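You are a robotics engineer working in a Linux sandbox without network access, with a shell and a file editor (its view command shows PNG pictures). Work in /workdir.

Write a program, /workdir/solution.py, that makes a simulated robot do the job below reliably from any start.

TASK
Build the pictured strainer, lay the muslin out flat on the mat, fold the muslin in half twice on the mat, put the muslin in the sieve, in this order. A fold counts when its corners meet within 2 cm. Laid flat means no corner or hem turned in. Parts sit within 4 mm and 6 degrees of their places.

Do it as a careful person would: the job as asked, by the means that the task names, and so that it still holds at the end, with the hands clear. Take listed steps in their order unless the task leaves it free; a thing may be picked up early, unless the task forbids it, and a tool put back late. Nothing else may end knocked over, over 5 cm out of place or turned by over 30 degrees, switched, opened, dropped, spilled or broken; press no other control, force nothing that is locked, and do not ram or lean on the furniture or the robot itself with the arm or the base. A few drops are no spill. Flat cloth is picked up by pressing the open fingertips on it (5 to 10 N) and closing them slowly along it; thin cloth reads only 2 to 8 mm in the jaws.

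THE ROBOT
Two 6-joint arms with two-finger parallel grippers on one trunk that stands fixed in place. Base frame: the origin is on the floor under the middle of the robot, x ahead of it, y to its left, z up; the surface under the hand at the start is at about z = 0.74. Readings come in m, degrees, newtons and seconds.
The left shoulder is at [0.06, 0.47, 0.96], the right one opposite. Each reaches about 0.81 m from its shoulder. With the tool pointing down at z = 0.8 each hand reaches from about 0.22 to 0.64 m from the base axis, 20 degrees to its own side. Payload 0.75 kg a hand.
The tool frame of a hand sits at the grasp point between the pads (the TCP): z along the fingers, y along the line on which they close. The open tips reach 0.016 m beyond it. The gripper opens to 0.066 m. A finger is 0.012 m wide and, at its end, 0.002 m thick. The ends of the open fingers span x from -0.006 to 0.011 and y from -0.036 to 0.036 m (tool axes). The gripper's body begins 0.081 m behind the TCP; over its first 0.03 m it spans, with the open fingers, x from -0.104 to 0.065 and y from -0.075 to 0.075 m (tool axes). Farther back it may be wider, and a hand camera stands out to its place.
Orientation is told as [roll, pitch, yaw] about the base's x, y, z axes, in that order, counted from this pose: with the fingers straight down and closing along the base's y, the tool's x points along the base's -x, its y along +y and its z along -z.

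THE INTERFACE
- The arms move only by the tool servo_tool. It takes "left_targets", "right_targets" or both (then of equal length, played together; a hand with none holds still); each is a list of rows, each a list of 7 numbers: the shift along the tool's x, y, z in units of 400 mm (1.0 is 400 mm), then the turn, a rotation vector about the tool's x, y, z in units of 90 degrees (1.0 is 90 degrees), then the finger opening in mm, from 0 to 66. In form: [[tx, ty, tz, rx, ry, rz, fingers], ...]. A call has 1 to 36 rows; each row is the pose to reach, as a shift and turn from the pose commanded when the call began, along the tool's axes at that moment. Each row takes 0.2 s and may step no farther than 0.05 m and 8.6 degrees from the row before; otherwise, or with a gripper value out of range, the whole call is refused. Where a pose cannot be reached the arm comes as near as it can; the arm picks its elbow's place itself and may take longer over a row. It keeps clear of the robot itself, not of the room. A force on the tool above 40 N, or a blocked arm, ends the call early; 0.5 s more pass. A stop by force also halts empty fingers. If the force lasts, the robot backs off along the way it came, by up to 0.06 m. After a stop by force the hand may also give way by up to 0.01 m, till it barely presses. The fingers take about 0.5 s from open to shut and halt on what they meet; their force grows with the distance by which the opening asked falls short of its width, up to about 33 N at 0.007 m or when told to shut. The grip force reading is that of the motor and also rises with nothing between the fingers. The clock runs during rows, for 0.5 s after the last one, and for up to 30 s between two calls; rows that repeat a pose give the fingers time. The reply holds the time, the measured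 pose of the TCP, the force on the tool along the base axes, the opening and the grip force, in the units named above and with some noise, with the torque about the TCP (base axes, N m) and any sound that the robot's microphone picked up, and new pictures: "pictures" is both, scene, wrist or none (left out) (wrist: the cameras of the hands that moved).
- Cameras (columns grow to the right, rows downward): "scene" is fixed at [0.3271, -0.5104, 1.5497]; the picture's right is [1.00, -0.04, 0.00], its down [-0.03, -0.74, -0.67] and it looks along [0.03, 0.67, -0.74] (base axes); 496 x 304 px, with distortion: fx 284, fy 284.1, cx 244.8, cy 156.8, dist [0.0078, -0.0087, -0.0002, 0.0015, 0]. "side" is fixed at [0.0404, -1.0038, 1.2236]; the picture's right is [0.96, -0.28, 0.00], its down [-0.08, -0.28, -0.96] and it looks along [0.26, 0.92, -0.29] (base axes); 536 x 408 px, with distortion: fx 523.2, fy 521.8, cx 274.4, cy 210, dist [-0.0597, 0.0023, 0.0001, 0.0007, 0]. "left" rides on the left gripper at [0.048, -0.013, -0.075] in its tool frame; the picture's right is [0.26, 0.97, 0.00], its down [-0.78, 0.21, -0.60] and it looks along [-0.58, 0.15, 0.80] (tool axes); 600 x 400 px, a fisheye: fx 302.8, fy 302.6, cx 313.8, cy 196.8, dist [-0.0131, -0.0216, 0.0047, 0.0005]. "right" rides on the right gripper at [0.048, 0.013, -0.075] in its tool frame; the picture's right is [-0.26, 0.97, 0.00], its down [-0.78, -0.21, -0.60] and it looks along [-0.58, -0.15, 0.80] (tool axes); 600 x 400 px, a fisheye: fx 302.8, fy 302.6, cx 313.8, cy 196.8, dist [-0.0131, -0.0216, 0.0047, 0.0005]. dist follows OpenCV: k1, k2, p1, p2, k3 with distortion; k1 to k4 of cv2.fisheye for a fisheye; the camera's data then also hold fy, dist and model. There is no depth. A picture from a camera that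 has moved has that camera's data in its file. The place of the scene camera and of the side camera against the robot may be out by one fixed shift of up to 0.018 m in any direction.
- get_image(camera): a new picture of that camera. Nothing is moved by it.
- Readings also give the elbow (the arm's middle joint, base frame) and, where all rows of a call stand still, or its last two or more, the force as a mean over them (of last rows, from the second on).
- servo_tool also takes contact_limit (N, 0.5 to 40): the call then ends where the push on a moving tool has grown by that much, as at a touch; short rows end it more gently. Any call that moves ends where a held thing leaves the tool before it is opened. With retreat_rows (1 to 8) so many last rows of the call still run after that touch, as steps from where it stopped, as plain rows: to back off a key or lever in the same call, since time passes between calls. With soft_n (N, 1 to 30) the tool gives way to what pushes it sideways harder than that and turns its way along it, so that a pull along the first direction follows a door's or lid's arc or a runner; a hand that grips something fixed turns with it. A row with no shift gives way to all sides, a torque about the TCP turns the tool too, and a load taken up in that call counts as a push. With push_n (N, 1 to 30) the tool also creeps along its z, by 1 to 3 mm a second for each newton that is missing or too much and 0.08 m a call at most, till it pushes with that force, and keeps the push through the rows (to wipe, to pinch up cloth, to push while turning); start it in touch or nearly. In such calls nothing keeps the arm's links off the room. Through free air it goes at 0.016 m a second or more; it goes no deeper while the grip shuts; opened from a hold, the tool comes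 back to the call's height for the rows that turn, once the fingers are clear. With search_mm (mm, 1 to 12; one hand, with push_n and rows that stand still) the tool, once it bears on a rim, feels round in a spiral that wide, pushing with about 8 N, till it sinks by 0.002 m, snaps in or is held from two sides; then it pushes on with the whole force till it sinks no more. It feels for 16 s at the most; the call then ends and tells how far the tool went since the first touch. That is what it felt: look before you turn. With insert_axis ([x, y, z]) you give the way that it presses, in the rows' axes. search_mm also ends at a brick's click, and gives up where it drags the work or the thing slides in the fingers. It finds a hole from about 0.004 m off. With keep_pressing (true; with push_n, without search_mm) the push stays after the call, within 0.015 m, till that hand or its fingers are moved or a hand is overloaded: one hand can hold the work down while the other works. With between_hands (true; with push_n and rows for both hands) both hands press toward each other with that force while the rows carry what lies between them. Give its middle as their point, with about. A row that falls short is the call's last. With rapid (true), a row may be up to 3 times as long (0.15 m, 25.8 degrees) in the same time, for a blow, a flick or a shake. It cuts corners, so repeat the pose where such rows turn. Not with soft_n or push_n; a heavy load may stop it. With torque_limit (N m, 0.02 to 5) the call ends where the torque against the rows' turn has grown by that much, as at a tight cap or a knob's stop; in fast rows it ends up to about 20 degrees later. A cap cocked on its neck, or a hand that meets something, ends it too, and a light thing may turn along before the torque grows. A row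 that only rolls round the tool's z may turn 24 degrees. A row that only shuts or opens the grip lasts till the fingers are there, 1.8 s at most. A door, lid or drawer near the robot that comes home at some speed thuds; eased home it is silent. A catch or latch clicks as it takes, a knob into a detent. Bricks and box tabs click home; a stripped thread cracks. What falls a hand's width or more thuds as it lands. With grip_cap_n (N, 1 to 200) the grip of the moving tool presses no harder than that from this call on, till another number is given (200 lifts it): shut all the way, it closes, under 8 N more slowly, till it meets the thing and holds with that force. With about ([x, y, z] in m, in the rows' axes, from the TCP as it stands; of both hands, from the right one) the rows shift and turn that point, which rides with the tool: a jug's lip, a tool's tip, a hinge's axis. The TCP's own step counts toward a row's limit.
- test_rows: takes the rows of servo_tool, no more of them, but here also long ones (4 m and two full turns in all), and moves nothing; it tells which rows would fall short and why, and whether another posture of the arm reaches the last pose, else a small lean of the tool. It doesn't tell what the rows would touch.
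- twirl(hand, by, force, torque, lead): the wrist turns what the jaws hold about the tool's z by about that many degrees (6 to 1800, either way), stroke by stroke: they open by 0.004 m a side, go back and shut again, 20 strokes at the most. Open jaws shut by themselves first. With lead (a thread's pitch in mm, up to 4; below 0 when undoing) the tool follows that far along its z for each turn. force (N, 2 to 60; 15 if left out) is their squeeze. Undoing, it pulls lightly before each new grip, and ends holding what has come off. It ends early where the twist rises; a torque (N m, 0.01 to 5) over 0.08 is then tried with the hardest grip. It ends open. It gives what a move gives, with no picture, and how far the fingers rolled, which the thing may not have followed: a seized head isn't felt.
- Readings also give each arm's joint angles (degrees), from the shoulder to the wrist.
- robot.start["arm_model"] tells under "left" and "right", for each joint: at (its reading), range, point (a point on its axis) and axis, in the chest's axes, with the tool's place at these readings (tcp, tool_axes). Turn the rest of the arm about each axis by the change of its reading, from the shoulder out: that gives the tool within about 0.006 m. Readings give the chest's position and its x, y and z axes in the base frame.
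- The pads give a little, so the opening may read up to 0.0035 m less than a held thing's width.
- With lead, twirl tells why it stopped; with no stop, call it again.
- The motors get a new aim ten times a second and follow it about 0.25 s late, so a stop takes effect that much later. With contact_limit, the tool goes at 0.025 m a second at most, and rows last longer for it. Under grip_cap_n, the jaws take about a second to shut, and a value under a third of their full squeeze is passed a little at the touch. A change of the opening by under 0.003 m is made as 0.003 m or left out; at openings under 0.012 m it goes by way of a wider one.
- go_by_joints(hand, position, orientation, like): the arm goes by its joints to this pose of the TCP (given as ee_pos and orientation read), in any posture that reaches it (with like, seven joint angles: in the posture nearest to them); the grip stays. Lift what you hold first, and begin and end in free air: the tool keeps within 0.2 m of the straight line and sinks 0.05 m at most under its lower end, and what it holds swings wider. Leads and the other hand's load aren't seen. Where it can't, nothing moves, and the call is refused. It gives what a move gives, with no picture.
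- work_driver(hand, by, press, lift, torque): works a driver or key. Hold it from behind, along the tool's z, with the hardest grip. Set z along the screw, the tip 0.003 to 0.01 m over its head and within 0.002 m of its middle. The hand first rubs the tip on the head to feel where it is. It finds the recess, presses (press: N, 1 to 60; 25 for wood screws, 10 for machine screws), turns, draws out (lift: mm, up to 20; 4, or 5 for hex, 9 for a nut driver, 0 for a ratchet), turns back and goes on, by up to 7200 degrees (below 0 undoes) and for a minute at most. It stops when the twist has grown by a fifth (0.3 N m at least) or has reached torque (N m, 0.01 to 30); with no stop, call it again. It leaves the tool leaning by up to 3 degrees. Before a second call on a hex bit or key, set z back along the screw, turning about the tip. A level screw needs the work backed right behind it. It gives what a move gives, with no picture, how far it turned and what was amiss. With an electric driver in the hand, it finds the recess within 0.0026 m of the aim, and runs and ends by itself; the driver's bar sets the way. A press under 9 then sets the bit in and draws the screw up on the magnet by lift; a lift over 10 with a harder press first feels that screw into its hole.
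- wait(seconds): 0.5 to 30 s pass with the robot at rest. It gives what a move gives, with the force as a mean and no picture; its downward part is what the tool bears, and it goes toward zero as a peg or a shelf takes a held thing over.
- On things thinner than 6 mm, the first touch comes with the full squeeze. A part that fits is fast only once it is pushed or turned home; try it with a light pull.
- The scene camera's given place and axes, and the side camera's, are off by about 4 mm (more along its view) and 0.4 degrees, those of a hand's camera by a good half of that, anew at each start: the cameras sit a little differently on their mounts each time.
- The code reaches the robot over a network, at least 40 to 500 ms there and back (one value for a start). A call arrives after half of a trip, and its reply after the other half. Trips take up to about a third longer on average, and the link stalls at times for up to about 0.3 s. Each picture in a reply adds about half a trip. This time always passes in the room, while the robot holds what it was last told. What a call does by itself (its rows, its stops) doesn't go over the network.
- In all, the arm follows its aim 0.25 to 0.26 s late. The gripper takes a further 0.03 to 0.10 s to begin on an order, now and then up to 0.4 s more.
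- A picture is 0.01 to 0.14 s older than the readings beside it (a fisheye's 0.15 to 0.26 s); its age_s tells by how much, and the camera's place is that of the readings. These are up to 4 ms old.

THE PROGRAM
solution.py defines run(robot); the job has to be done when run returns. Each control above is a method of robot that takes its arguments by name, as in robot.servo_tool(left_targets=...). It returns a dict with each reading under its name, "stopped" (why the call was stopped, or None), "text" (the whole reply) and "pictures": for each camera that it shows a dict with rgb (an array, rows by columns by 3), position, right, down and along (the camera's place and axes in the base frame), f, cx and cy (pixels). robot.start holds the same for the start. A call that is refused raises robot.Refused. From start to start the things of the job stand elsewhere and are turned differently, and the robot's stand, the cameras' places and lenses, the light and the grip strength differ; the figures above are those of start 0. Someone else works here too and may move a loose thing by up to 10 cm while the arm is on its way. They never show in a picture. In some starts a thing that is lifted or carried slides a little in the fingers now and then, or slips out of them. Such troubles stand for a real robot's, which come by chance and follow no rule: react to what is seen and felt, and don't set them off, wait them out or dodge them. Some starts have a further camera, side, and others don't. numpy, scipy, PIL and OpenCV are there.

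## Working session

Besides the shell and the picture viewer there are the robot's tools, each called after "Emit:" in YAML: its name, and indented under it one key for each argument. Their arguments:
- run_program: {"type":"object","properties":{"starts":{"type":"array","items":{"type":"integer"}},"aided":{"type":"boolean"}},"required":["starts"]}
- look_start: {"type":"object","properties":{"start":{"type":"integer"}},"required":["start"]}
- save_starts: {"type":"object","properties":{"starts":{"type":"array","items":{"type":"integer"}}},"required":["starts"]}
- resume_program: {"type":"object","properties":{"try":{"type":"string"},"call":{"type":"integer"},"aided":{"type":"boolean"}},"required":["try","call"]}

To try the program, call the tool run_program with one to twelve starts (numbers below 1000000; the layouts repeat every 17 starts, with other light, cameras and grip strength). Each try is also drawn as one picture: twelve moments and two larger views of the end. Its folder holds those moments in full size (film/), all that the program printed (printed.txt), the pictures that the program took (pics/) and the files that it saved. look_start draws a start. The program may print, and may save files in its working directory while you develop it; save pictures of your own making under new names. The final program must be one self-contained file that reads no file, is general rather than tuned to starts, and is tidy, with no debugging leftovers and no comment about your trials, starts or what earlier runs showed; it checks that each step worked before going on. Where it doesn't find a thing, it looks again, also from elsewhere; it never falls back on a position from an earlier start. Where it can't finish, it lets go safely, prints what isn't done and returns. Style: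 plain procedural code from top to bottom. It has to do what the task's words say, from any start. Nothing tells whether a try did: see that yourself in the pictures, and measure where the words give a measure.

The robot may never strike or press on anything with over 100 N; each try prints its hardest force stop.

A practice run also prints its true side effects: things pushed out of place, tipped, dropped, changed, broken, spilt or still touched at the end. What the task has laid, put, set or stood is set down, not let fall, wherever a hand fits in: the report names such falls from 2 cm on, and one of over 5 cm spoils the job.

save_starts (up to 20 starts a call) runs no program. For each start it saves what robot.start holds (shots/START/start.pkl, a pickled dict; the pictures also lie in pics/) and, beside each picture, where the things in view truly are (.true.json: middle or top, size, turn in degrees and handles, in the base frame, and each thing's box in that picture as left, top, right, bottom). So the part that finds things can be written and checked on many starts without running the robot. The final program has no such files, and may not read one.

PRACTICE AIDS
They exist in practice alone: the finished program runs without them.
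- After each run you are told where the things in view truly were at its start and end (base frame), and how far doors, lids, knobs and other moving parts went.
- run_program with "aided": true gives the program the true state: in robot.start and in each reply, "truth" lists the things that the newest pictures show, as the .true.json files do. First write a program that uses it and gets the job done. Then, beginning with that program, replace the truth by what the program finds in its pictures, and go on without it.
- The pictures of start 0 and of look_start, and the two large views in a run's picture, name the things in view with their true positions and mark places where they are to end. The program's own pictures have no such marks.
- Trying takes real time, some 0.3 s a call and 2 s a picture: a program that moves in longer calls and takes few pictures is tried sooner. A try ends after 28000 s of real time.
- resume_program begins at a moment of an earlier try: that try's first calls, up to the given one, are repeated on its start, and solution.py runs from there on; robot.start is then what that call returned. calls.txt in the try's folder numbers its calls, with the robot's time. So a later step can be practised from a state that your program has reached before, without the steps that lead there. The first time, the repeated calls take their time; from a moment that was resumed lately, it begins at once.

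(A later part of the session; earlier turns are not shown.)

```bash
cd /workdir && cat src/55_build.py; cat t10.py; cat mk; cat dev.py; cat devc.py
```

```text
# ---------------------------------------------------------------- building the strainer

HELD_DOUBT = spread([0.0015, 0.001, 0.003], np.radians([3.0, 3.0, 1.5]))


def grasps_of(w, name):
    """The left tool's poses that grip a part where it stands, each with its lean."""
    place = place_of(w, name)
    if name in POSTS:
        way = outward(w, "left", place[:3, 3])
        return [(pose(R, place[:3, 3] - UP * 0.011 - R @ [0.003, 0, 0]), lean) for lean in (0.0, 0.12, 0.24, 0.36)
                for R in (tool_axes(way + turn, -lean) for turn in np.arange(-1.2, 1.3, 0.3))]
    radius, depth, count = {"dish": (0.0375, 0.008, 12), "can": (0.0265, 0.018, 12), "hopper": (0.0925, -0.0008, 4),
                            "sieve": (0.0835, 0.02, 4)}[name]
    return [(at_tip(tool_axes(angle + flip), place[:3, 3] + radius * heading(angle) - UP * depth), 0.0)
            for angle in yaw_of(place) + np.arange(count) * 2 * np.pi / count for flip in (-np.pi / 2, np.pi / 2)]


def open_for(name):
    return 38.0 if name in POSTS else 26.0 if name in ("dish", "can", "hopper") else 30.0


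def finger_room(w, T, opening):
    """The least gap between the open fingers and what stands there."""
    tips = [[0.003, side * (opening / 2000 + out), z, radius] for side in (-1, 1)
            for out, z, radius in ((0.0, 0.008, 0.008), (0.004, -0.01, 0.013), (0.008, -0.035, 0.018))]
    return room_left(np.c_[apply(T, np.array(tips)[:, :3]), np.array(tips)[:, 3]], w["blocks"].values())


def seat_of(w, job, turn):
    """Where a part belongs, turned by this much."""
    return place_of(w, job["on"]) @ upright(*job["at"], turn)


def choose_grasp(w, job):
    """The grip (the tool's pose in the part's frame) and the turn of the seat that suit both ends of the way."""
    name, options = job["part"], []
    place, period = place_of(w, name), THINGS[name]["period"]
    unturned = wrap(yaw_of(place) - yaw_of(place_of(w, job["on"])))
    for T, lean in grasps_of(w, name):
        if not (fits(w, "left", T, 0.002) and fits(w, "left", raised(T, 0.035), 0.002)):
            continue
        for turn in np.arange(-np.pi, np.pi, period) if period else unturned + np.array([0.0, 0.7, -0.7]):
            goal = seat_of(w, job, turn) @ inv(place) @ T
            ends = [split_turn(w["left"], end)[2] - outward(w, "left", end[:3, 3]) for end in (T, goal)]
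            if fits(w, "left", goal, 0.002) and fits(w, "left", raised(goal, 0.04), 0.002):
                room = min(finger_room(w, T, open_for(name)), room_left(arm_balls(w, "left", T), w["blocks"].values()), 0.02)
                near = max(0.26 - np.linalg.norm(goal[:2, 3] - w["left"]["points"][1][:2]), 0)
                options.append((4 * lean - 60 * room + 8 * near + 0.1 * (ends[0] ** 2 + ends[1] ** 2) + abs(wrap(turn - unturned))
                                + 2 * (abs(ends[1] - ends[0]) > 2) + w["chance"].uniform(0, 0.1), inv(place) @ T, turn))
    if not options:
        raise GiveUp("no way to grip the " + name)
    return min(options, key=lambda option: option[0])[1:]


def last_view(w):
    pictures = w["reply"]["pictures"]
    return make_view(w, "left", pictures["left"]) if "left" in pictures else look(w, "left")


def take(w, name, grip):
    """Grip a part; give its pose in the tool's frame, or None if it was not there."""
    over = raised(place_of(w, name) @ grip, 0.03 + max(THINGS[name]["above"] - tip_of(grip)[2] - 0.015, 0))
    start = tool(w, "left")
    height = max(start[2, 3], over[2, 3] + 0.03)
    travel(w, {"left": within_reach(w["left"], raised(over, min(height - over[2, 3], 0.06)))}, {"left": [over]},
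           grip=open_for(name), learn=True, pictures="wrist")
    loosen(w, name, 0.001, 0.005)
    if not spot(w, last_view(w), name, share=0.55):
        return None
    w["blocks"].pop(name)
    goal = place_of(w, name) @ grip
    move(w, "left", raised(goal, over[2, 3] - goal[2, 3] - 0.012), goal, step=0.012, learn=True)
    settle(w, "left", goal, 0.0012, TIP, 2)
    print("at grasp", miss_of(w, "left", goal, TIP) * 1e3, w["left"]["force"])  # DEV
    held = inv(tool(w, "left")) @ place_of(w, name)
    if np.linalg.norm(miss_of(w, "left", goal, TIP)) < 0.005:
        set_grips(w, ["left"], 0.0)
        print("gripped", w["left"]["opening"], w["reply"]["left_grasp_force"])  # DEV
        if holds(w, name):
            return held
    release(w, name)
    return None


def holds(w, name):
    """Whether the opening is what the part's wall or shaft gives."""
    width = 0.018 if name in POSTS else 0.009 if name == "sieve" else 0.003
    return max(width - 0.0045, 0.0002) < w["left"]["opening"] < width + 0.004


def release(w, name):
    """Open the fingers and lift them clear."""
    T = tool(w, "left")
    set_grips(w, ["left"], min(open_for(name), 1000 * w["left"]["opening"] + 16))
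    for _ in range(3):
        if move(w, "left", raised(T, 0.03), within_reach(w["left"], raised(T, 0.06)), step=0.02):
            break
    regain_aims(w, ["left"])


def pose_in_hand(w, view, name, guess):
    """Fit the held part's pose in the tool's frame, trying slides and tilts if it is not as guessed; or None."""
    shape, to_camera = THINGS[name]["shape"], inv(mount(w, "left"))
    slips = [np.zeros(6)] + [np.r_[0, 0, slide, np.radians([about_x, about_y, 0])] for slide in (0.0, 0.006, 0.012)
                             for about_x, about_y in ((0, 0), (5, 0), (-5, 0), (11, 0), (-11, 0), (0, 6), (0, -6), (0, 13), (0, -13))]
    best = {"share": 0.0, "hits": 0}
    for slip in slips:
        held = pose(p=TIP / 2) @ from6(slip) @ pose(p=-TIP / 2) @ guess
        G = np.stack([to6(inv(held) @ from6(d * 1e-6) @ held) / 1e-6 for d in np.eye(6)], 1)
        doubt = G @ HELD_DOUBT @ G.T
        fit = fit_outline(view, to_camera @ held, shape, doubt, reaches_for(view, to_camera @ held, doubt, shape))
        best = max(best, fit, key=lambda own: own["share"] * own["hits"])
        if best["share"] > 0.8:
            break
    print("in hand", name, best["hits"], round(best["share"], 2), slip, *([] if best["hits"] == 0 else [(to6(inv(to_camera) @ best["pose"] @ inv(guess)) * [1e3, 1e3, 1e3, 57.3, 57.3, 57.3]).round(1)]), w["left"]["opening"])  # DEV
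    return inv(to_camera) @ best["pose"] if best["share"] > 0.5 and best["hits"] > 15 else None


def beyond_block(block, points):
    """How far points lie outside a block, seen from above."""
    top, half_x, half_y = block
    return np.linalg.norm(np.maximum(np.abs(apply(inv(top), points)[..., :2]) - [half_x, half_y], 0), axis=-1)


def footprint(name, place, step=0.01):
    return apply(place, rectangle(*THINGS[name]["half"], 0, ANY, step)[:, :3])


def way_over(w, name, start, seat):
    """The part's poses that lift it clear of the others and bring it over its seat."""
    thing = THINGS[name]
    lifted = raised(start, 0.07 if name == "hopper" else 0.025)
    taller = [block for block in w["blocks"].values() if block[0][2, 3] > lifted[2, 3] - thing["below"]]
    asides = [shifted(lifted, 0.02 * (k > 0) * heading(k * np.pi / 4)) for k in range(9)]
    aside = max(asides, key=lambda T: min([0.02] + [beyond_block(block, footprint(name, T)).min() for block in taller]))
    swept = np.vstack([footprint(name, between(aside, seat, share)) for share in np.linspace(0, 1, 25)])
    tops = [block[0][2, 3] for block in w["blocks"].values() if beyond_block(block, swept).min() < 0.02]
    height = max(max(tops + [TABLE]) + 0.016 + thing["below"], lifted[2, 3], seat[2, 3] + 0.025)
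    return [lifted, raised(aside, min(0.01, height - aside[2, 3])), *(raised(T, height - T[2, 3]) for T in (aside, seat))]


def hide_held(w, view, name, held):
    thing = THINGS[name]
    plan = rectangle(*thing["half"], 0, ANY, 0.04)[:, :3] if thing["period"] else circle([0, 0, 0], thing["half"][0], ANY, 10)[:, :3]
    corners = [[x, y, 0] for x in (-thing["half"][0], thing["half"][0]) for y in (-thing["half"][1], thing["half"][1])]
    plan = np.array(corners) if thing["period"] else 1.05 * plan
    lowest = plan * (0.1 if name == "hopper" else 1) - UP * thing["below"]
    hide(view, apply(inv(mount(w, "left")) @ held, np.vstack([plan + UP * thing["above"], lowest])))


def aim_afresh(w, job, held):
    """From the last picture, measure the part in the hand and what it goes on; give its pose, or None if it is gone."""
    view, name = last_view(w), job["part"]
    fitted = pose_in_hand(w, view, name, held)
    if fitted is None and not holds(w, name):
        return None
    held = held if fitted is None else fitted
    hide_held(w, view, name, held)
    loosen(w, job["on"], 0.001, 0.003)
    job["seen"] = bool(spot(w, view, job["on"], share=0.55, hits=20))
    return held


def lower_in(w, job, goal, foot):
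    """Lower the part from just above its seat until it rests; give how much too high it stays."""
    entry = raised(goal, job["depth"] + 0.003)
    move(w, "left", entry, step=0.006, learn=True)
    settle(w, "left", entry, 0.0006, foot)
    print("at entry", miss_of(w, "left", entry, foot) * 1e3, w["left"]["force"])  # DEV
    for height in (job["depth"] / 2 - 0.001, -0.003):
        move(w, "left", raised(goal, height), step=0.003)
        print("lowered", round(height * 1e3), miss_of(w, "left", goal, foot) * 1e3, w["left"]["force"])  # DEV
        if miss_of(w, "left", goal, foot)[2] > height + 0.0035:
            break
    return miss_of(w, "left", goal, foot)[2]


def bring(w, job, held, turn):
    """Carry the held part to its seat and set it down; tell whether it stayed in the hand all the way."""
    name = job["part"]
    start = tool(w, "left") @ held
    route = [within_reach(w["left"], T @ inv(held)) for T in way_over(w, name, start, seat_of(w, job, turn))]
    for leg, step in ((route[:1], 0.01), (route[1:], 0.03)):
        for _ in range(3):
            if move(w, "left", *leg, step=step, pictures="wrist" if step > 0.02 else "none") or not holds(w, name):
                break
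            regain_aims(w, ["left"])
            leg = leg[-2:]
        if not holds(w, name) and pose_in_hand(w, last_view(w), name, held) is None:
            return False
    part_state(w, name, "over", held)  # DEV
    held = aim_afresh(w, job, held)
    if held is None:
        return False
    part_state(w, name, "measured", held)  # DEV
    for attempt in range(5):
        goal = seat_of(w, job, turn) @ inv(held)
        move(w, "left", raised(goal, job["depth"] + 0.009), step=0.015, learn=True, pictures="wrist")
        held = aim_afresh(w, job, held)
        if held is None:
            return False
        part_state(w, name, "near", held)  # DEV
        goal = shifted(seat_of(w, job, turn) @ inv(held), 0.0012 * (attempt > 1) * heading(2.1 * attempt))
        foot = apply(held, [0, 0, -0.1 if name in POSTS else 0])
        if lower_in(w, job, goal, foot) < max(job["depth"] / 2, 0.003):
            break
        regain_aims(w, ["left"])
    assume(w, name, upright(*(tool(w, "left") @ held)[:3, 3], yaw_of(seat_of(w, job, turn))), 0.002, 0.003, 0.02)
    release(w, name)
    return True


def sits(w, job):
    """Whether a picture shows the part in its seat."""
    name, thing = job["part"], THINGS[job["part"]]
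    note_block(w, name)
    middle = place_of(w, "base")[:3, 3] + UP * (place_of(w, name)[2, 3] - THINGS["base"]["top"] - 0.02)
    turn = split_turn(w["left"], tool(w, "left"))[2] - outward(w, "left", middle)
    for own in ([turn] if thing["period"] else [None, turn]) + [turn - np.sign(turn) * 1.2]:
        view = look(w, "left") if own is None else view_of(w, middle, own, 0.3 if thing["period"] else 0.24, 0.5)
        loosen(w, job["on"], 0.001, 0.003)
        spot(w, view, job["on"], share=0.55)
        if spot(w, view, name):
            off = inv(seat_of(w, job, 0.0)) @ place_of(w, name)
            print("off seat", name, off[:3, 3] * 1e3, np.degrees(wrap(yaw_of(off), thing["period"] or 7)))  # DEV
            part_state(w, name, "set")  # DEV
            return (np.linalg.norm(off[:2, 3]) < 0.0032 and abs(off[2, 3]) < 0.004
                    and (not thing["period"] or abs(wrap(yaw_of(off), thing["period"])) < 0.07))
    find_again(w, name)
    return False


def fit_part(w, job):
    """Pick a part up, set it in its seat and check it, several times if need be."""
    name = job["part"]
    for _ in range(5):
        w["blocks"].pop(name, None)
        grip, turn = choose_grasp(w, job)
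        note_block(w, name)
        print("PART", name, np.degrees(turn).round(), np.degrees(split_turn(w["left"], place_of(w, name) @ grip)).round(), grip[:3, 3])  # DEV
        held = take(w, name, grip)
        if held is None or not bring(w, job, held, turn):
            rise(w, ["left"], 0.04)
            find_again(w, name)
        elif w["placed"].add(name) or sits(w, job):
            return
    raise GiveUp("the %s does not sit in its place" % name)


def build_strainer(w):
    """Fit the parts in the leaflet's order; a job tells the part, what it goes on and where, and how deep it sinks in."""
    w["placed"] = set()
    fit_part(w, {"part": "dish", "on": "base", "at": (0, 0, 0.012), "depth": 0.012})
    dish = apply(inv(place_of(w, "base")), place_of(w, "dish")[:3, 3])
    fit_part(w, {"part": "can", "on": "base", "at": (dish[0] / 2, dish[1] / 2, 0.043), "depth": 0.0})
    posts = sorted(POSTS, key=lambda name: place_of(w, name)[0, 3])
    holes = sorted(HOLES, key=lambda hole: apply(place_of(w, "base"), hole)[:2] @ [1.0, 0.1])
    for name, hole in zip(posts, holes):
        fit_part(w, {"part": name, "on": "base", "at": hole + UP * 0.1, "depth": 0.011})
    fit_part(w, {"part": "hopper", "on": "base", "at": (0, 0, 0.104), "depth": 0.011})
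    fit_part(w, {"part": "sieve", "on": "hopper", "at": (0, 0, 0.034), "depth": 0.008})

def run(robot):
    w = new_world(robot); w["chance"] = np.random.default_rng(0); w["true_base"] = truth(w, "strainer base")[0]
    regain_aims(w, HANDS)
    survey(w)
    for n in THINGS: part_state(w, n, "surveyed")
    feel_height(w, {"left": hold_pose(w, "left", apply(lay_frame(w), [-.03, .1, 0]), yaw_of(lay_frame(w)))}, MAT_TOP)
    checkpoint(w, "surveyed")
    build_strainer(w)
_fit_part = fit_part
def fit_part(w, job):
    checkpoint(w, job["part"])
    try: _fit_part(w, job)
    except GiveUp as e: print("GIVEUP", e); w["gave"] = w.get("gave", 0) + 1; assert w["gave"] < 2
#!/bin/bash
cat src/[1-8]*.py devc.py "$@" dev.py > solution.py && python3 -c "import ast;ast.parse(open('solution.py').read())"

# ---- development wrapper
import pickle as _pickle, traceback as _tb, time as _time, builtins as _b
_LOG = []
_OUT = []
_NOW = {"t": 0}
def print(*a):
    _OUT.append("[%3d %5.1f] " % (len(_LOG), _NOW["t"]) + " ".join(str(np.round(x, 4)) if isinstance(x, (np.ndarray, float)) else str(x) for x in a))
def _strip(r):
    r = dict(r); r["pictures"] = {c: {k: v for k, v in p.items() if k != "rgb"} for c, p in r.get("pictures", {}).items()}
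    return r
class _Rec:
    def __init__(s, robot): s.r = robot; s.start = robot.start; s.Refused = robot.Refused
    def __getattr__(s, name):
        def call(**k):
            try: r = getattr(s.r, name)(**k)
            except s.Refused as e:
                _LOG.append((name, k, {"refused": str(e)})); print("REFUSED", name, str(e)); raise
            _LOG.append((name, k, _strip(r))); _NOW["t"] = r.get("t", _NOW["t"])
            if r.get("stopped"): print("stopped:", r["stopped"])
            return r
        return call
_run = run
def run(robot):
    np.set_printoptions(precision=4, suppress=True, linewidth=200)
    t0 = _time.time(); c0 = _time.process_time()
    try: _run(_Rec(robot))
    except Exception: _OUT.append(_tb.format_exc()); _b.print(_OUT[-1][-400:])
    _pickle.dump((_strip(robot.start), _LOG), open("log.pkl", "wb"))
    open("log.txt", "w").write("\n".join(_OUT) + "\n")
    _b.print("wall %.0f cpu %.0f" % (_time.time() - t0, _time.process_time() - c0), _OUT[-1][-150:] if _OUT else "")

LAYOUT = {(0.409, 0.009): 0, (0.404, 0.049): 1, (0.41, 0.046): 2, (0.428, 0.028): 3, (0.417, 0.051): 4, (0.396, 0.011): 5, (0.397, 0.057): 6, (0.42, 0.081): 7, (0.381, 0.051): 8, (0.424, 0.059): 9, (0.388, 0.019): 10, (0.423, 0.035): 11, (0.439, 0.06): 12, (0.403, 0.031): 13, (0.408, 0.027): 14, (0.409, 0.026): 15, (0.433, 0.051): 16}
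rad = np.radians
def truth(w, name):
    return [t for t in w["reply"].get("truth", []) if t["name"] == name and "centre" in t]
MAT_SHAPE = lambda e: silhouette(rectangle(.15, .15, 0, BLUER, .01), .004, e)
def cloth_state(w, tag=""):
    for t in truth(w, "muslin"):
        c = np.array(t["own_corners"]); w["true_corners"] = c; w["open"] = t.get("lies_open")
        print("  cloth", tag, t["own_corners"], t.get("lies_open"), t.get("top_z"), np.linalg.norm(c - np.roll(c, -1, 0), axis=1).round(3))
        return c
    print("  cloth", tag, "not in view"); return w["true_corners"]

def show_map(w, views, cloth, tr=(), box=(.18, .7, -.36, .26)):
    col = np.zeros(MAP_XY.shape[:2] + (3,)); n = np.zeros(MAP_XY.shape[:2])
    for v in views:
        c, s = overhead(v, .745); col += c * s[..., None]; n += s
    im = np.ascontiguousarray((col / np.maximum(n, 1)[..., None]).clip(0, 255).astype(np.uint8))
    P = lambda p: tuple(np.round((np.asarray(p[:2]) - MAP_START) / CELL).astype(int)[::-1].tolist())
    if cloth:
        for p in cloth['outline']: cv2.circle(im, P(p), 0, (255, 0, 0))
        for j in jutting_points(cloth):
            cv2.line(im, P(j['point']), P(j['point'] + .02 * heading(j['inward'])), (0, 160, 0), 1); cv2.circle(im, P(j['point']), int(2 + 6 * j['likeness']), (0, 160, 0), 1)
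    for t in tr:
        if t['name'] == 'muslin':
            for c in t['own_corners']: cv2.drawMarker(im, P(c), (255, 0, 255), cv2.MARKER_TILTED_CROSS, 7)
    w["_map"] = (im, P, box, "%.2f" % cloth['share'] if cloth else '-')
def save_map(w, marks=(), text=""):
    im, P, box, t = w.pop("_map"); im = im.copy()
    for p in marks: cv2.line(im, P(p[0]), P(p[1]), (0, 0, 255), 5)
    a, b = P([box[0], box[2]]), P([box[1], box[3]])
    im = np.ascontiguousarray(im[a[1]:b[1], a[0]:b[0]][::-1, ::-1]); cv2.putText(im, "%d: %s %s" % (len(_LOG), t, text), (4, 18), 0, .55, (255, 0, 0), 2)
    cv2.imwrite("map_%03d.png" % len(_LOG), im[..., ::-1])
_find_cloth = find_cloth
def find_cloth(w, views):
    c = _find_cloth(w, views); show_map(w, views, c, w["reply"].get("truth", [])); return c
_pinch = pinch
def pinch(w, grasps):
    if "_map" in w: save_map(w, [[apply(g["pose"], TIP + [0, s * opening_for(g) / 2000, 0]) for s in (-1, 1)] for g in grasps.values()])
    r = _pinch(w, grasps); cloth_state(w, "pinched"); return r
def checkpoint(w, tag):
    print("checkpoint", tag); _pickle.dump({k: v for k, v in w.items() if k not in ("robot", "reply", "_map", "last_fit")}, open("ck_%03d.pkl" % len(_LOG), "wb"))
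def aided_start(robot):
    w = new_world(robot); w["chance"] = np.random.default_rng(int(robot.start["left_ee_pos"][0] * 1e4)); w["true_corners"] = None
    mat, base = truth(w, "mat")[0], truth(w, "strainer base")[0]; sv = [t for t in truth(w, "sieve") if t["centre"][2] > .75][0]; w["var"] = LAYOUT[tuple(mat["centre"][:2])]
    for hand in HANDS: reset_aim(w, hand)
    assume(w, "mat", upright(*mat["centre"][:2], .744, wrap(rad(mat["yaw"]), np.pi / 2)), .0004, .0004, .005)
    w["blocks"]["strainer"] = (upright(*base["centre"][:2], .868, rad(base["yaw"])), .122, .096)
    w["blocks"]["sieve"] = (upright(*base["centre"][:2], .892, rad(base["yaw"])), .088, .088)
    m = place_of(w, "mat")[:3, 3]; w["cloth_limit"] = base["centre"][1] - .125
    for v in watch(w, {h: watch_pose(w, h, m, SIDES[h] * 1.0, .33, .55) for h in HANDS}): observe(w, v, "mat", mat_shape)
    for v in watch(w, {h: watch_pose(w, h, m, -SIDES[h] * 1.75, .4, .42) for h in HANDS}): observe(w, v, "mat", mat_shape)
    feel_height(w, {h: hold_pose(w, h, apply(lay_frame(w), [-.03, SIDES[h] * .1, 0]), yaw_of(lay_frame(w))) for h in HANDS}, MAT_TOP)
    w["held_at"] = []; w["doubled"] = False; w["true_sieve"] = sv
    return w

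def resumed(robot, path):
    w = _pickle.load(open("/workdir/runs/" + path, "rb")); w["robot"] = robot; take_readings(w, robot.start)
    for h in HANDS: reset_aim(w, h)
    return w
_SHOTS = []
def snap(w, hand, point, tag, size=70, view=None):
    v = view or look(w, hand); u = pixels(v, np.array(point))
    im = cv2.resize(cv2.getRectSubPix(v["rgb"], (2 * size, 2 * size), tuple(map(float, u))), (220, 220), interpolation=cv2.INTER_CUBIC)
    im = np.ascontiguousarray((255 * (im[::-1, ::-1] / 255.) ** 1.5).astype(np.uint8)); cv2.putText(im, tag, (3, 14), 0, .5, (255, 0, 0), 1); _SHOTS.append(im)
    M = np.zeros((220 * ((len(_SHOTS) + 7) // 8), 1760, 3), np.uint8)
    for k, i in enumerate(_SHOTS): M[k // 8 * 220:k // 8 * 220 + 220, k % 8 * 220:k % 8 * 220 + 220] = i
    cv2.imwrite("snaps.png", M[..., ::-1])

def variant():
    import os
    for k in range(99):
        try: os.close(os.open("/workdir/lock/%d" % k, os.O_CREAT | os.O_EXCL)); print("variant", k, _time.time()); return k
        except FileExistsError: pass

def see(w, target):
    cloth = look_at_cloth(w, target); cloth_state(w, "seen %.2f" % cloth["share"])
    corners, miss = four_sides(cloth); gaps = corner_gaps(cloth)[1]
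    print("quad", miss, side_lengths(corners), "gaps", (gaps * 1e3).round())
    return cloth, corners, miss, gaps

TRUE_NAME = {"base": "strainer base", "dish": "drip dish", "can": "catch can", "hopper": "tin hopper", "sieve": "sieve", "mat": "mat", **dict.fromkeys(POSTS, "strainer post")}
def part_state(w, name, tag, held=None):
    T = tool(w, "left") @ held if held is not None else place_of(w, name); th = THINGS[name]
    c = apply(T, [0, 0, (th["above"] - th["below"]) / 2]); b = truth(w, "strainer base"); ts = truth(w, TRUE_NAME[name])
    if not ts: print("  true", name, tag, "not in view"); return
    t = min(ts, key=lambda t: np.linalg.norm(t["centre"] - c))
    if b: w["true_base"] = b[0]
    b = w["true_base"]; B = upright(*b["centre"][:2], .756, rad(b["yaw"])); own = place_of(w, "base"); own = upright(*own[:3, 3], yaw_of(B) + wrap(yaw_of(own) - yaw_of(B), np.pi))
    print("  true", name, tag, "in base", (apply(inv(B), t["centre"]) * 1e3).round(1), "yaw", wrap(rad(t["yaw"] - b["yaw"]), th["period"] or 7).round(3), "tilt", t.get("tilt"), "believed", (apply(inv(own), c) * 1e3).round(1), "tilt", np.degrees(np.arccos(min(T[2, 2], 1))).round(1), "base", b["centre"], b["yaw"])
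```

```bash
cd /workdir && cat src/60_cloth.py src/63_pinch.py; echo ------------; diff src_023/63_pinch.py src/63_pinch.py
```

```text
# ---------------------------------------------------------------- seeing the muslin

SIDE = 0.24


def cloth_cells(w, view):
    """Which cells show muslin in this view, and which can be judged at all."""
    colour, seen = overhead(without_surroundings(w, view), MAT_TOP + 0.001)
    mat = place_of(w, "mat")
    on_mat, off_mat = covered(mat, MAT_HALF - 0.005, MAT_HALF - 0.005), ~covered(mat, MAT_HALF + 0.005, MAT_HALF + 0.005)
    red, blueness = colour[..., 0], colour[..., 2] - colour[..., 0]
    if (seen & off_mat).sum() < 200:
        blue, table_red = 60.0, 180.0
    else:
        blue = np.percentile(blueness[seen & off_mat], 65)
        table_red = np.median(red[seen & off_mat & (blueness > 0.6 * blue)])
    dark = table_red / 1.36
    if (seen & on_mat).sum() > 2000:
        dark = min(np.percentile(red[seen & on_mat], 15) * 1.05, dark * 1.15)
    white = np.percentile(red[seen], 99.5) if seen.any() else 255.0
    pale = blueness < 0.42 * blue
    bright = red > dark + max(0.4 * (white - dark), 0.2 * dark)
    cloth = np.where(on_mat, bright, pale & np.where(off_mat, red > 0.6 * dark, bright))
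    arm = cv2.dilate((red < 0.6 * dark).astype(np.uint8), disc(2)) > 0
    beside = MAP_XY[..., 1] < w["cloth_limit"]
    return cloth, seen & ~arm & beside & (on_mat | (table_red < 232) & (MAP_XY[..., 0] > TABLE_EDGE))


def find_cloth(w, views):
    """The muslin's outline as all these views agree on it, or None."""
    votes = [cloth_cells(w, view) for view in views]
    judged = np.any([seen for _, seen in votes], 0)
    mask = tidy(np.all([cloth | ~seen for cloth, seen in votes], 0) & judged)
    for area, points in patches(mask):
        cells = tuple(np.round((points - MAP_START) / CELL).astype(int).T)
        cut = cv2.dilate(np.pad(~judged, 1, constant_values=True).astype(np.uint8), disc(3))[1:-1, 1:-1][cells] > 0
        if 0.08 < area / SIDE ** 2 < 1.25 and cut.mean() < 0.45 and np.ptp(points, axis=0).max() < 1.6 * SIDE:
            return {"outline": evenly(points), "share": area / SIDE ** 2, "cut": points[cut],
                    "middle": np.r_[middle_of(points), MAT_TOP]}
    return None


def middle_of(points):
    moments = cv2.moments(points.astype(np.float32))
    return np.array([moments["m10"], moments["m01"]]) / moments["m00"]


def evenly(points, step=0.002):
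    """A closed outline, smoothed and cut into equal steps."""
    points = sum(np.roll(points, k, 0) for k in (-1, 0, 1)) / 3
    closed = np.vstack([points, points[:1]])
    length = np.r_[0, np.cumsum(np.linalg.norm(np.diff(closed, axis=0), axis=1))]
    return np.stack([np.interp(np.arange(0, length[-1], step), length, closed[:, k]) for k in (0, 1)], 1)


def fit_line(points):
    """A point on the best line, its direction along the points' order, and their scatter about it."""
    middle = points.mean(0)
    _, sizes, axes = np.linalg.svd(points - middle, full_matrices=False)
    return middle, axes[0] * np.sign(axes[0] @ (points[-1] - points[0])), sizes[1] / np.sqrt(len(points))


def cross2(a, b):
    return a[..., 0] * b[..., 1] - a[..., 1] * b[..., 0]


def jutting_points(cloth):
    """The places where the outline juts out, each with the way into the cloth and how much it is like a true corner."""
    outline, found = cloth["outline"], []
    before, after = unit(outline - np.roll(outline, 9, 0)), unit(np.roll(outline, -9, 0) - outline)
    turn = np.arctan2(cross2(before, after), (before * after).sum(1))
    for k in np.flatnonzero((turn > 0.45) & (turn >= np.max([np.roll(turn, k) for k in range(-9, 10)], 0))):
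        if len(cloth["cut"]) and np.linalg.norm(cloth["cut"] - outline[k], axis=1).min() < 0.008:
            continue
        _, first, rough_first = fit_line(np.roll(outline, -k, 0)[-20:-2])
        _, second, rough_second = fit_line(np.roll(outline, -k, 0)[3:21])
        angle = np.arctan2(cross2(first, second), first @ second)
        likeness = np.exp(-((angle - np.pi / 2) / 0.4) ** 2 - (max(rough_first, rough_second) / 0.003) ** 2
                          - (max(angle - turn[k], 0) / 0.5) ** 2)
        found.append({"point": np.r_[outline[k], MAT_TOP], "inward": bearing(after[k] - before[k] + second - first),
                      "turn": turn[k], "likeness": likeness, "index": k})
    return found


def four_sides(cloth):
    """The corners of the four-sided figure that fits the outline best, counter-clockwise, and the outline's worst miss."""
    outline = cloth["outline"]
    corners = cv2.boxPoints(cv2.minAreaRect(outline.astype(np.float32))).astype(float)
    corners = corners if cross2(corners[1] - corners[0], corners[2] - corners[1]) > 0 else corners[::-1]
    for _ in range(2):
        sides = np.roll(corners, -1, 0) - corners
        depth = cross2(unit(sides), outline[:, None] - corners)
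        along = ((outline[:, None] - corners) * sides).sum(2) / (sides ** 2).sum(1)
        lines = []
        for k in range(4):
            own = (np.abs(depth).argmin(1) == k) & (np.abs(along[:, k] - 0.5) < 0.4)
            if own.sum() < 8:
                return corners, 1.0
            lines.append(fit_line(outline[own][np.argsort(along[own, k])])[:2])
        corners = np.array([a + u * cross2(b - a, v) / cross2(u, v) for (a, u), (b, v) in zip(lines[-1:] + lines, lines)])
    depth = cross2(unit(np.roll(corners, -1, 0) - corners), outline[:, None] - corners)
    missing = np.linalg.norm(outline[:, None] - corners, axis=2).min(0)
    return corners, max(np.abs(depth.min(1)).max(), 0.7 * missing.max())


def corner_gaps(cloth):
    """The corners of the whole square that fits the outline best, and how far the outline falls short of each."""
    corners = four_sides(cloth)[0]
    spokes = ((corners - corners.mean(0)) @ [1, 1j] * (-1j) ** np.arange(4)).sum()
    ideal = (SIDE + 0.002) / np.sqrt(2) * spokes / abs(spokes) * 1j ** np.arange(4)
    ideal = corners.mean(0) + np.c_[ideal.real, ideal.imag]
    return ideal, np.array([max(-depth_in(cloth, corner), 0.0) for corner in ideal])


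def side_lengths(corners):
    return np.linalg.norm(np.roll(corners, -1, 0) - corners, axis=1)


def depth_in(cloth, point):
    """How far a point lies inside the muslin's outline."""
    return cv2.pointPolygonTest(1000 * cloth["outline"].astype(np.float32), (1000 * point[0], 1000 * point[1]), True) / 1000


def on_mat_by(w, point):
    """How far a point lies inside the mat's edge."""
    return MAT_HALF - np.abs(apply(inv(place_of(w, "mat")), [point[0], point[1], MAT_TOP])[:2]).max()


def look_at_cloth(w, target):
    """Find the muslin near the target, with both cameras if both hands reach there."""
    views = []
    loosen(w, "mat", 0.004, 0.025)
    for turn, distance in ((1.75, 0.42), (0.2, 0.38), (-1.0, 0.38)):
        poses = {hand: watch_pose(w, hand, target, -SIDES[hand] * turn, distance, 0.42 if turn > 1 else 0.0) for hand in HANDS}
        if turn < 1 or target[1] < -0.15 or poses["left"] is None:
            poses["left"] = park(w, "left")
        if poses["right"] is None:
            poses["right"] = park(w, "right")
        new = watch(w, poses)
        for view in new:
            observe(w, view, "mat", mat_shape)
        views += new
        cloth = find_cloth(w, views)
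        if cloth is not None and len(cloth["cut"]) < 8:
            break
        if cloth is not None:
            target = cloth["middle"]
    return cloth


# ---------------------------------------------------------------- pinching the muslin
# A style tells where the outer and the inner finger start and where they meet, counted inward from the muslin's edge.
# A scoop sweeps the outer finger along the mat against the inner one, and takes all layers by a short tab;
# a ridge has both fingers on the cloth, and gathers its top layer alone.

SCOOP, WIDE_SCOOP, RIDGE = (-0.007, 0.021, 0.021), (-0.009, 0.028, 0.028), (0.006, 0.048, 0.027)
PINCH_PUSH, HEM_INSET = 6.0, 0.008


def level_pose(w, hand, spot, yaw):
    """The most upright pose that fits with both fingertips level on the spot at this yaw, and its cost; or None."""
    for pitch in sorted(np.radians(np.arange(-50, 51, 5)), key=abs):
        T = raised(at_tip(tool_axes(yaw, pitch), spot), 0.006 * abs(np.sin(pitch)))
        if fits(w, hand, T, 0.008) and fits(w, hand, raised(T, 0.04), 0.008):
            return (pitch / 0.6) ** 2 + 0.1 * wrap(yaw - outward(w, hand, spot)) ** 2, T
    return None


def closing_pose(grasp, opening):
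    """The tool's pose at this opening (mm). A scoop leans over as it closes, which keeps the outer finger down."""
    outer, inner, meet = grasp["style"]
    wide, way = opening_for(grasp), grasp["way"]
    roll = np.interp(opening, [13.0, wide], [grasp["lean"], min(grasp["lean"], 0.08)])
    R = rot(np.cross(way, UP) * roll) @ grasp["axes"]
    outer_tip = grasp["edge"] + (meet + (outer - meet) * opening / wide) * way + UP * 0.002 * np.sin(roll)
    return at_tip(R, outer_tip + np.sign(R[:, 1] @ way) * R[:, 1] * opening / 2000)


def with_poses(grasp):
    return dict(grasp, pose=closing_pose(grasp, opening_for(grasp)), held=closing_pose(grasp, 0.0))


def grasps_at(w, hand, edge, way, style):
    """The ways for a hand to pinch in this style from the edge point inward along `way`."""
    outer, inner, _ = style
    spot = edge + (outer + inner) / 2 * way
    spot[2] = (MAT_TOP if on_mat_by(w, edge + inner * way) > 0 else TABLE) + 0.001
    level = (on_mat_by(w, edge + outer * way) > 0) == (spot[2] > MAT_TOP)
    found = []
    for cost, T in filter(None, (level_pose(w, hand, spot, bearing(way) + flip) for flip in (-np.pi / 2, np.pi / 2))):
        for lean in (0.0,) if outer > 0 else (0.3, 0.22, 0.14, 0.06) if level else (0.03,):
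            grasp = with_poses({"axes": T[:3, :3], "edge": np.r_[edge[:2], tip_of(T)[2] - 0.001], "way": way,
                                "style": style, "lean": lean, "cost": cost + (outer < 0) * 3 * (0.3 - lean)})
            if fits(w, hand, grasp["held"], 0.006) and fits(w, hand, raised(grasp["held"], 0.025), 0.006):
                found.append(grasp)
                break
    return found


def on_one_level(w, edge, way, style):
    """Whether the mat's edge leaves the fingers free to close in this style."""
    outer, inner = (on_mat_by(w, edge + far * way) for far in style[:2])
    return max(outer, inner) < -0.006 or inner > 0.006 and outer > (0.001 if style[0] > 0 else -0.016)


def edge_grasps(w, hand, cloth, point, way, style):
    """The ways for a hand to pinch the muslin's edge near a point, closing along `way`."""
    for aside in sorted(np.arange(-0.024, 0.025, 0.002), key=abs):
        track = [point + aside * np.cross(UP, way) + far * way for far in np.arange(-0.01, 0.02, 0.001)]
        edge = next((spot for spot in track if depth_in(cloth, spot) > 0.0005), None)
        if edge is None or depth_in(cloth, edge + style[1] * way) < HEM_INSET:
            continue
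        for extra, own in enumerate([style] + [tuple(np.add(RIDGE, deeper)) for deeper in np.arange(0.0, 0.035, 0.006)]):
            if on_one_level(w, edge, way, own):
                return [dict(grasp, cost=grasp["cost"] + 20 * abs(aside) + 0.6 * extra + (extra > 0))
                        for grasp in grasps_at(w, hand, edge, way, own)]
        break
    return []


def widened(grasp):
    """The grasp to try where this one came up empty."""
    outer, inner, meet = grasp["style"]
    return with_poses(dict(grasp, style=WIDE_SCOOP if outer < 0 else (outer - 0.007, inner + 0.007, meet)))


def opening_for(grasp):
    return 1000 * (grasp["style"][1] - grasp["style"][0])


def holds_cloth(w, hand):
    return w[hand]["opening"] > 0.0008


def close_on_cloth(w, grasps):
    """Press the open fingertips down, close them slowly, and lift a little."""
    touch_down(w, {hand: grasp["pose"] for hand, grasp in grasps.items()})
    press(w, PINCH_PUSH, {hand: [opening_for(grasp)] for hand, grasp in grasps.items()})
    for h, g in grasps.items(): print('pressed', h, g["style"], miss_of(w, h, g["pose"], TIP) * 1e3, w[h]['force'], np.degrees(split_turn(w[h], g["pose"])).round())  # DEV
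    goals, grips, forces = {}, {}, {}
    for hand, grasp in grasps.items():
        grips[hand] = [*np.linspace(opening_for(grasp), 13.0, 7)[1:], 13.0, 13.0, 0.0, 0.0, 0.0]
        sunk = miss_of(w, hand, grasp["pose"], TIP)[2]
        goals[hand] = [raised(closing_pose(grasp, grip), sunk) for grip in grips[hand][:8] + [4.0, 0.0]]
        forces[hand] = PINCH_PUSH * (0.6 * (grasp["lean"] > 0.1) * grasp["way"] - UP)
    if not move_hands(w, goals, step=0.03, grip={hand: own + [0.0] * 2 for hand, own in grips.items()}, forces=forces):
        press(w, PINCH_PUSH, dict.fromkeys(grasps, [0.0] * 2))
    for h, g in grasps.items(): print('shut', h, w[h]['opening'], miss_of(w, h, g["held"], TIP) * 1e3, w[h]['force'])  # DEV
    for _ in range(3):
        if move_hands(w, {hand: [raised(grasp["held"], 0.025)] for hand, grasp in grasps.items()}, step=0.012, grip=0.0):
            break
    print('lifted', [w[h]['opening'] for h in grasps])  # DEV
    regain_aims(w, grasps)


def come_over(w, poses, grips):
    """Bring these hands down to just above their poses, with the other one out of the way."""
    for hand in HANDS:
        if hand not in poses and np.linalg.norm(miss_of(w, hand, park(w, hand))) > 0.03:
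            travel(w, {hand: park(w, hand)})
    travel(w, {hand: raised(T, 0.08) for hand, T in poses.items()}, {hand: [raised(T, 0.014)] for hand, T in poses.items()},
           grip=grips, learn=True)


def pinch(w, grasps):
    """Take the muslin with these grasps, widening those that come up empty; tell whether all hands hold it."""
    come_over(w, {hand: grasp["pose"] for hand, grasp in grasps.items()},
              {hand: [opening_for(grasp)] for hand, grasp in grasps.items()})
    close_on_cloth(w, grasps)
    empty = {hand: widened(grasp) for hand, grasp in grasps.items() if not holds_cloth(w, hand)}
    if empty and clearance(w, {hand: grasp["pose"] for hand, grasp in empty.items()}) > 0:
        grasps.update(empty)
        move_hands(w, {hand: [raised(grasp["pose"], 0.016)] for hand, grasp in empty.items()},
                   grip={hand: [opening_for(grasp)] for hand, grasp in empty.items()})
        close_on_cloth(w, empty)
    if all(holds_cloth(w, hand) for hand in grasps):
        return True
    move_hands(w, {hand: [raised(grasp["held"], 0.003)] for hand, grasp in grasps.items()}, step=0.012)
    let_go(w, {hand: -grasp["way"] for hand, grasp in grasps.items()})
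    return False


def carry(w, routes, step):
    """Take the muslin along the routes; if it slips, go on with what is still held. Tell whether it all arrived."""
    if not move_hands(w, routes, step=step) and any(holds_cloth(w, hand) for hand in routes):
        regain_aims(w, routes)
        move_hands(w, {hand: route[-1:] for hand, route in routes.items()}, step=step)
    return all(holds_cloth(w, hand) for hand in routes)


def let_go(w, aways, stroke=0.03, force=0.0, poses=None):
    """Open the fingers and stroke them off the muslin, each hand its own way, so that the tab it held lies down."""
    poses = poses or {hand: tool(w, hand) for hand in aways}
    set_grips(w, aways, 16.0)
    ends = {}
    for hand, away in aways.items():
        steps = [shifted(poses[hand], share * stroke * away) for share in (1.0, 0.75, 0.5, 0.25, 0.0)]
        ends[hand] = next((T for T in steps if fits(w, hand, T, 0.002)), steps[-1])
    for goals, options in (({hand: [T] for hand, T in ends.items()}, {"step": 0.008, "forces": dict.fromkeys(ends, -force * UP)}),
                           ({hand: [raised(T, 0.07)] for hand, T in ends.items()}, {})):
        for _ in range(3):
            if move_hands(w, goals, grip=16.0, **options):
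                break
        print("stroked", *[(h, miss_of(w, h, goals[h][0], TIP) * 1e3, w[h]["force"]) for h in goals]) if options else 0  # DEV
------------
8,9c8,9
< SCOOP, WIDE_SCOOP, RIDGE = (-0.007, 0.021, 0.021), (-0.009, 0.035, 0.035), (0.006, 0.048, 0.027)
< PINCH_PUSH, HEM_INSET = 7.0, 0.008
---
> SCOOP, WIDE_SCOOP, RIDGE = (-0.007, 0.021, 0.021), (-0.009, 0.028, 0.028), (0.006, 0.048, 0.027)
> PINCH_PUSH, HEM_INSET = 6.0, 0.008
20a21,34
> def closing_pose(grasp, opening):
>     """The tool's pose at this opening (mm). A scoop leans over as it closes, which keeps the outer finger down."""
>     outer, inner, meet = grasp["style"]
>     wide, way = opening_for(grasp), grasp["way"]
>     roll = np.interp(opening, [13.0, wide], [grasp["lean"], min(grasp["lean"], 0.08)])
>     R = rot(np.cross(way, UP) * roll) @ grasp["axes"]
>     outer_tip = grasp["edge"] + (meet + (outer - meet) * opening / wide) * way + UP * 0.002 * np.sin(roll)
>     return at_tip(R, outer_tip + np.sign(R[:, 1] @ way) * R[:, 1] * opening / 2000)
> 
> 
> def with_poses(grasp):
>     return dict(grasp, pose=closing_pose(grasp, opening_for(grasp)), held=closing_pose(grasp, 0.0))
> 
> 
23c37
<     outer, inner, meet = style
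---
>     outer, inner, _ = style
26c40
<     tilt = 0.0 if outer > 0 else 0.06 if (on_mat_by(w, edge + outer * way) > 0) == (spot[2] > MAT_TOP) else 0.03
---
>     level = (on_mat_by(w, edge + outer * way) > 0) == (spot[2] > MAT_TOP)
28,32c42,48
<     for option in (level_pose(w, hand, spot, bearing(way) + flip) for flip in (-np.pi / 2, np.pi / 2)):
<         if option is not None:
<             T = at_tip(rot(np.cross(way, UP) * tilt) @ option[1][:3, :3], tip_of(option[1]))
<             found.append({"cost": option[0], "pose": T, "way": way, "style": style,
<                           "held": shifted(T, (meet - (outer + inner) / 2) * way)})
---
>     for cost, T in filter(None, (level_pose(w, hand, spot, bearing(way) + flip) for flip in (-np.pi / 2, np.pi / 2))):
>         for lean in (0.0,) if outer > 0 else (0.3, 0.22, 0.14, 0.06) if level else (0.03,):
>             grasp = with_poses({"axes": T[:3, :3], "edge": np.r_[edge[:2], tip_of(T)[2] - 0.001], "way": way,
>                                 "style": style, "lean": lean, "cost": cost + (outer < 0) * 3 * (0.3 - lean)})
>             if fits(w, hand, grasp["held"], 0.006) and fits(w, hand, raised(grasp["held"], 0.025), 0.006):
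>                 found.append(grasp)
>                 break
60,62c76
<     style = WIDE_SCOOP if outer < 0 else (outer - 0.007, inner + 0.007, meet)
<     return dict(grasp, style=style, pose=shifted(grasp["pose"], (style[0] + style[1] - outer - inner) / 2 * grasp["way"]),
<                 held=shifted(grasp["held"], (style[2] - meet) * grasp["way"]))
---
>     return with_poses(dict(grasp, style=WIDE_SCOOP if outer < 0 else (outer - 0.007, inner + 0.007, meet)))
78c92
<     goals, grips = {}, {}
---
>     goals, grips, forces = {}, {}, {}
80,81c94
<         wide = opening_for(grasp)
<         grips[hand] = [*np.linspace(wide, 13.0, 6), 0.0, 0.0, 0.0]
---
>         grips[hand] = [*np.linspace(opening_for(grasp), 13.0, 7)[1:], 13.0, 13.0, 0.0, 0.0, 0.0]
83,84c96,98
<         goals[hand] = [raised(between(grasp["pose"], grasp["held"], 1 - grip / wide), sunk) for grip in grips[hand][1:7]]
<     if not move_hands(w, goals, step=0.012, grip=grips, force=PINCH_PUSH):
---
>         goals[hand] = [raised(closing_pose(grasp, grip), sunk) for grip in grips[hand][:8] + [4.0, 0.0]]
>         forces[hand] = PINCH_PUSH * (0.6 * (grasp["lean"] > 0.1) * grasp["way"] - UP)
>     if not move_hands(w, goals, step=0.03, grip={hand: own + [0.0] * 2 for hand, own in grips.items()}, forces=forces):
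94,95c108,109
< def pinch(w, grasps):
<     """Take the muslin with these grasps, widening those that come up empty; tell whether all hands hold it."""
---
> def come_over(w, poses, grips):
>     """Bring these hands down to just above their poses, with the other one out of the way."""
97c111
<         if hand not in grasps:
---
>         if hand not in poses and np.linalg.norm(miss_of(w, hand, park(w, hand))) > 0.03:
99,101c113,120
<     travel(w, {hand: raised(grasp["pose"], 0.09) for hand, grasp in grasps.items()},
<            {hand: [raised(grasp["pose"], 0.014)] for hand, grasp in grasps.items()},
<            grip={hand: [opening_for(grasp)] for hand, grasp in grasps.items()}, learn=True)
---
>     travel(w, {hand: raised(T, 0.08) for hand, T in poses.items()}, {hand: [raised(T, 0.014)] for hand, T in poses.items()},
>            grip=grips, learn=True)
> 
> 
> def pinch(w, grasps):
>     """Take the muslin with these grasps, widening those that come up empty; tell whether all hands hold it."""
>     come_over(w, {hand: grasp["pose"] for hand, grasp in grasps.items()},
>               {hand: [opening_for(grasp)] for hand, grasp in grasps.items()})
132c151
<     for goals, options in (({hand: [T] for hand, T in ends.items()}, {"step": 0.008, "force": force}),
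---
>     for goals, options in (({hand: [T] for hand, T in ends.items()}, {"step": 0.008, "forces": dict.fromkeys(ends, -force * UP)}),
```

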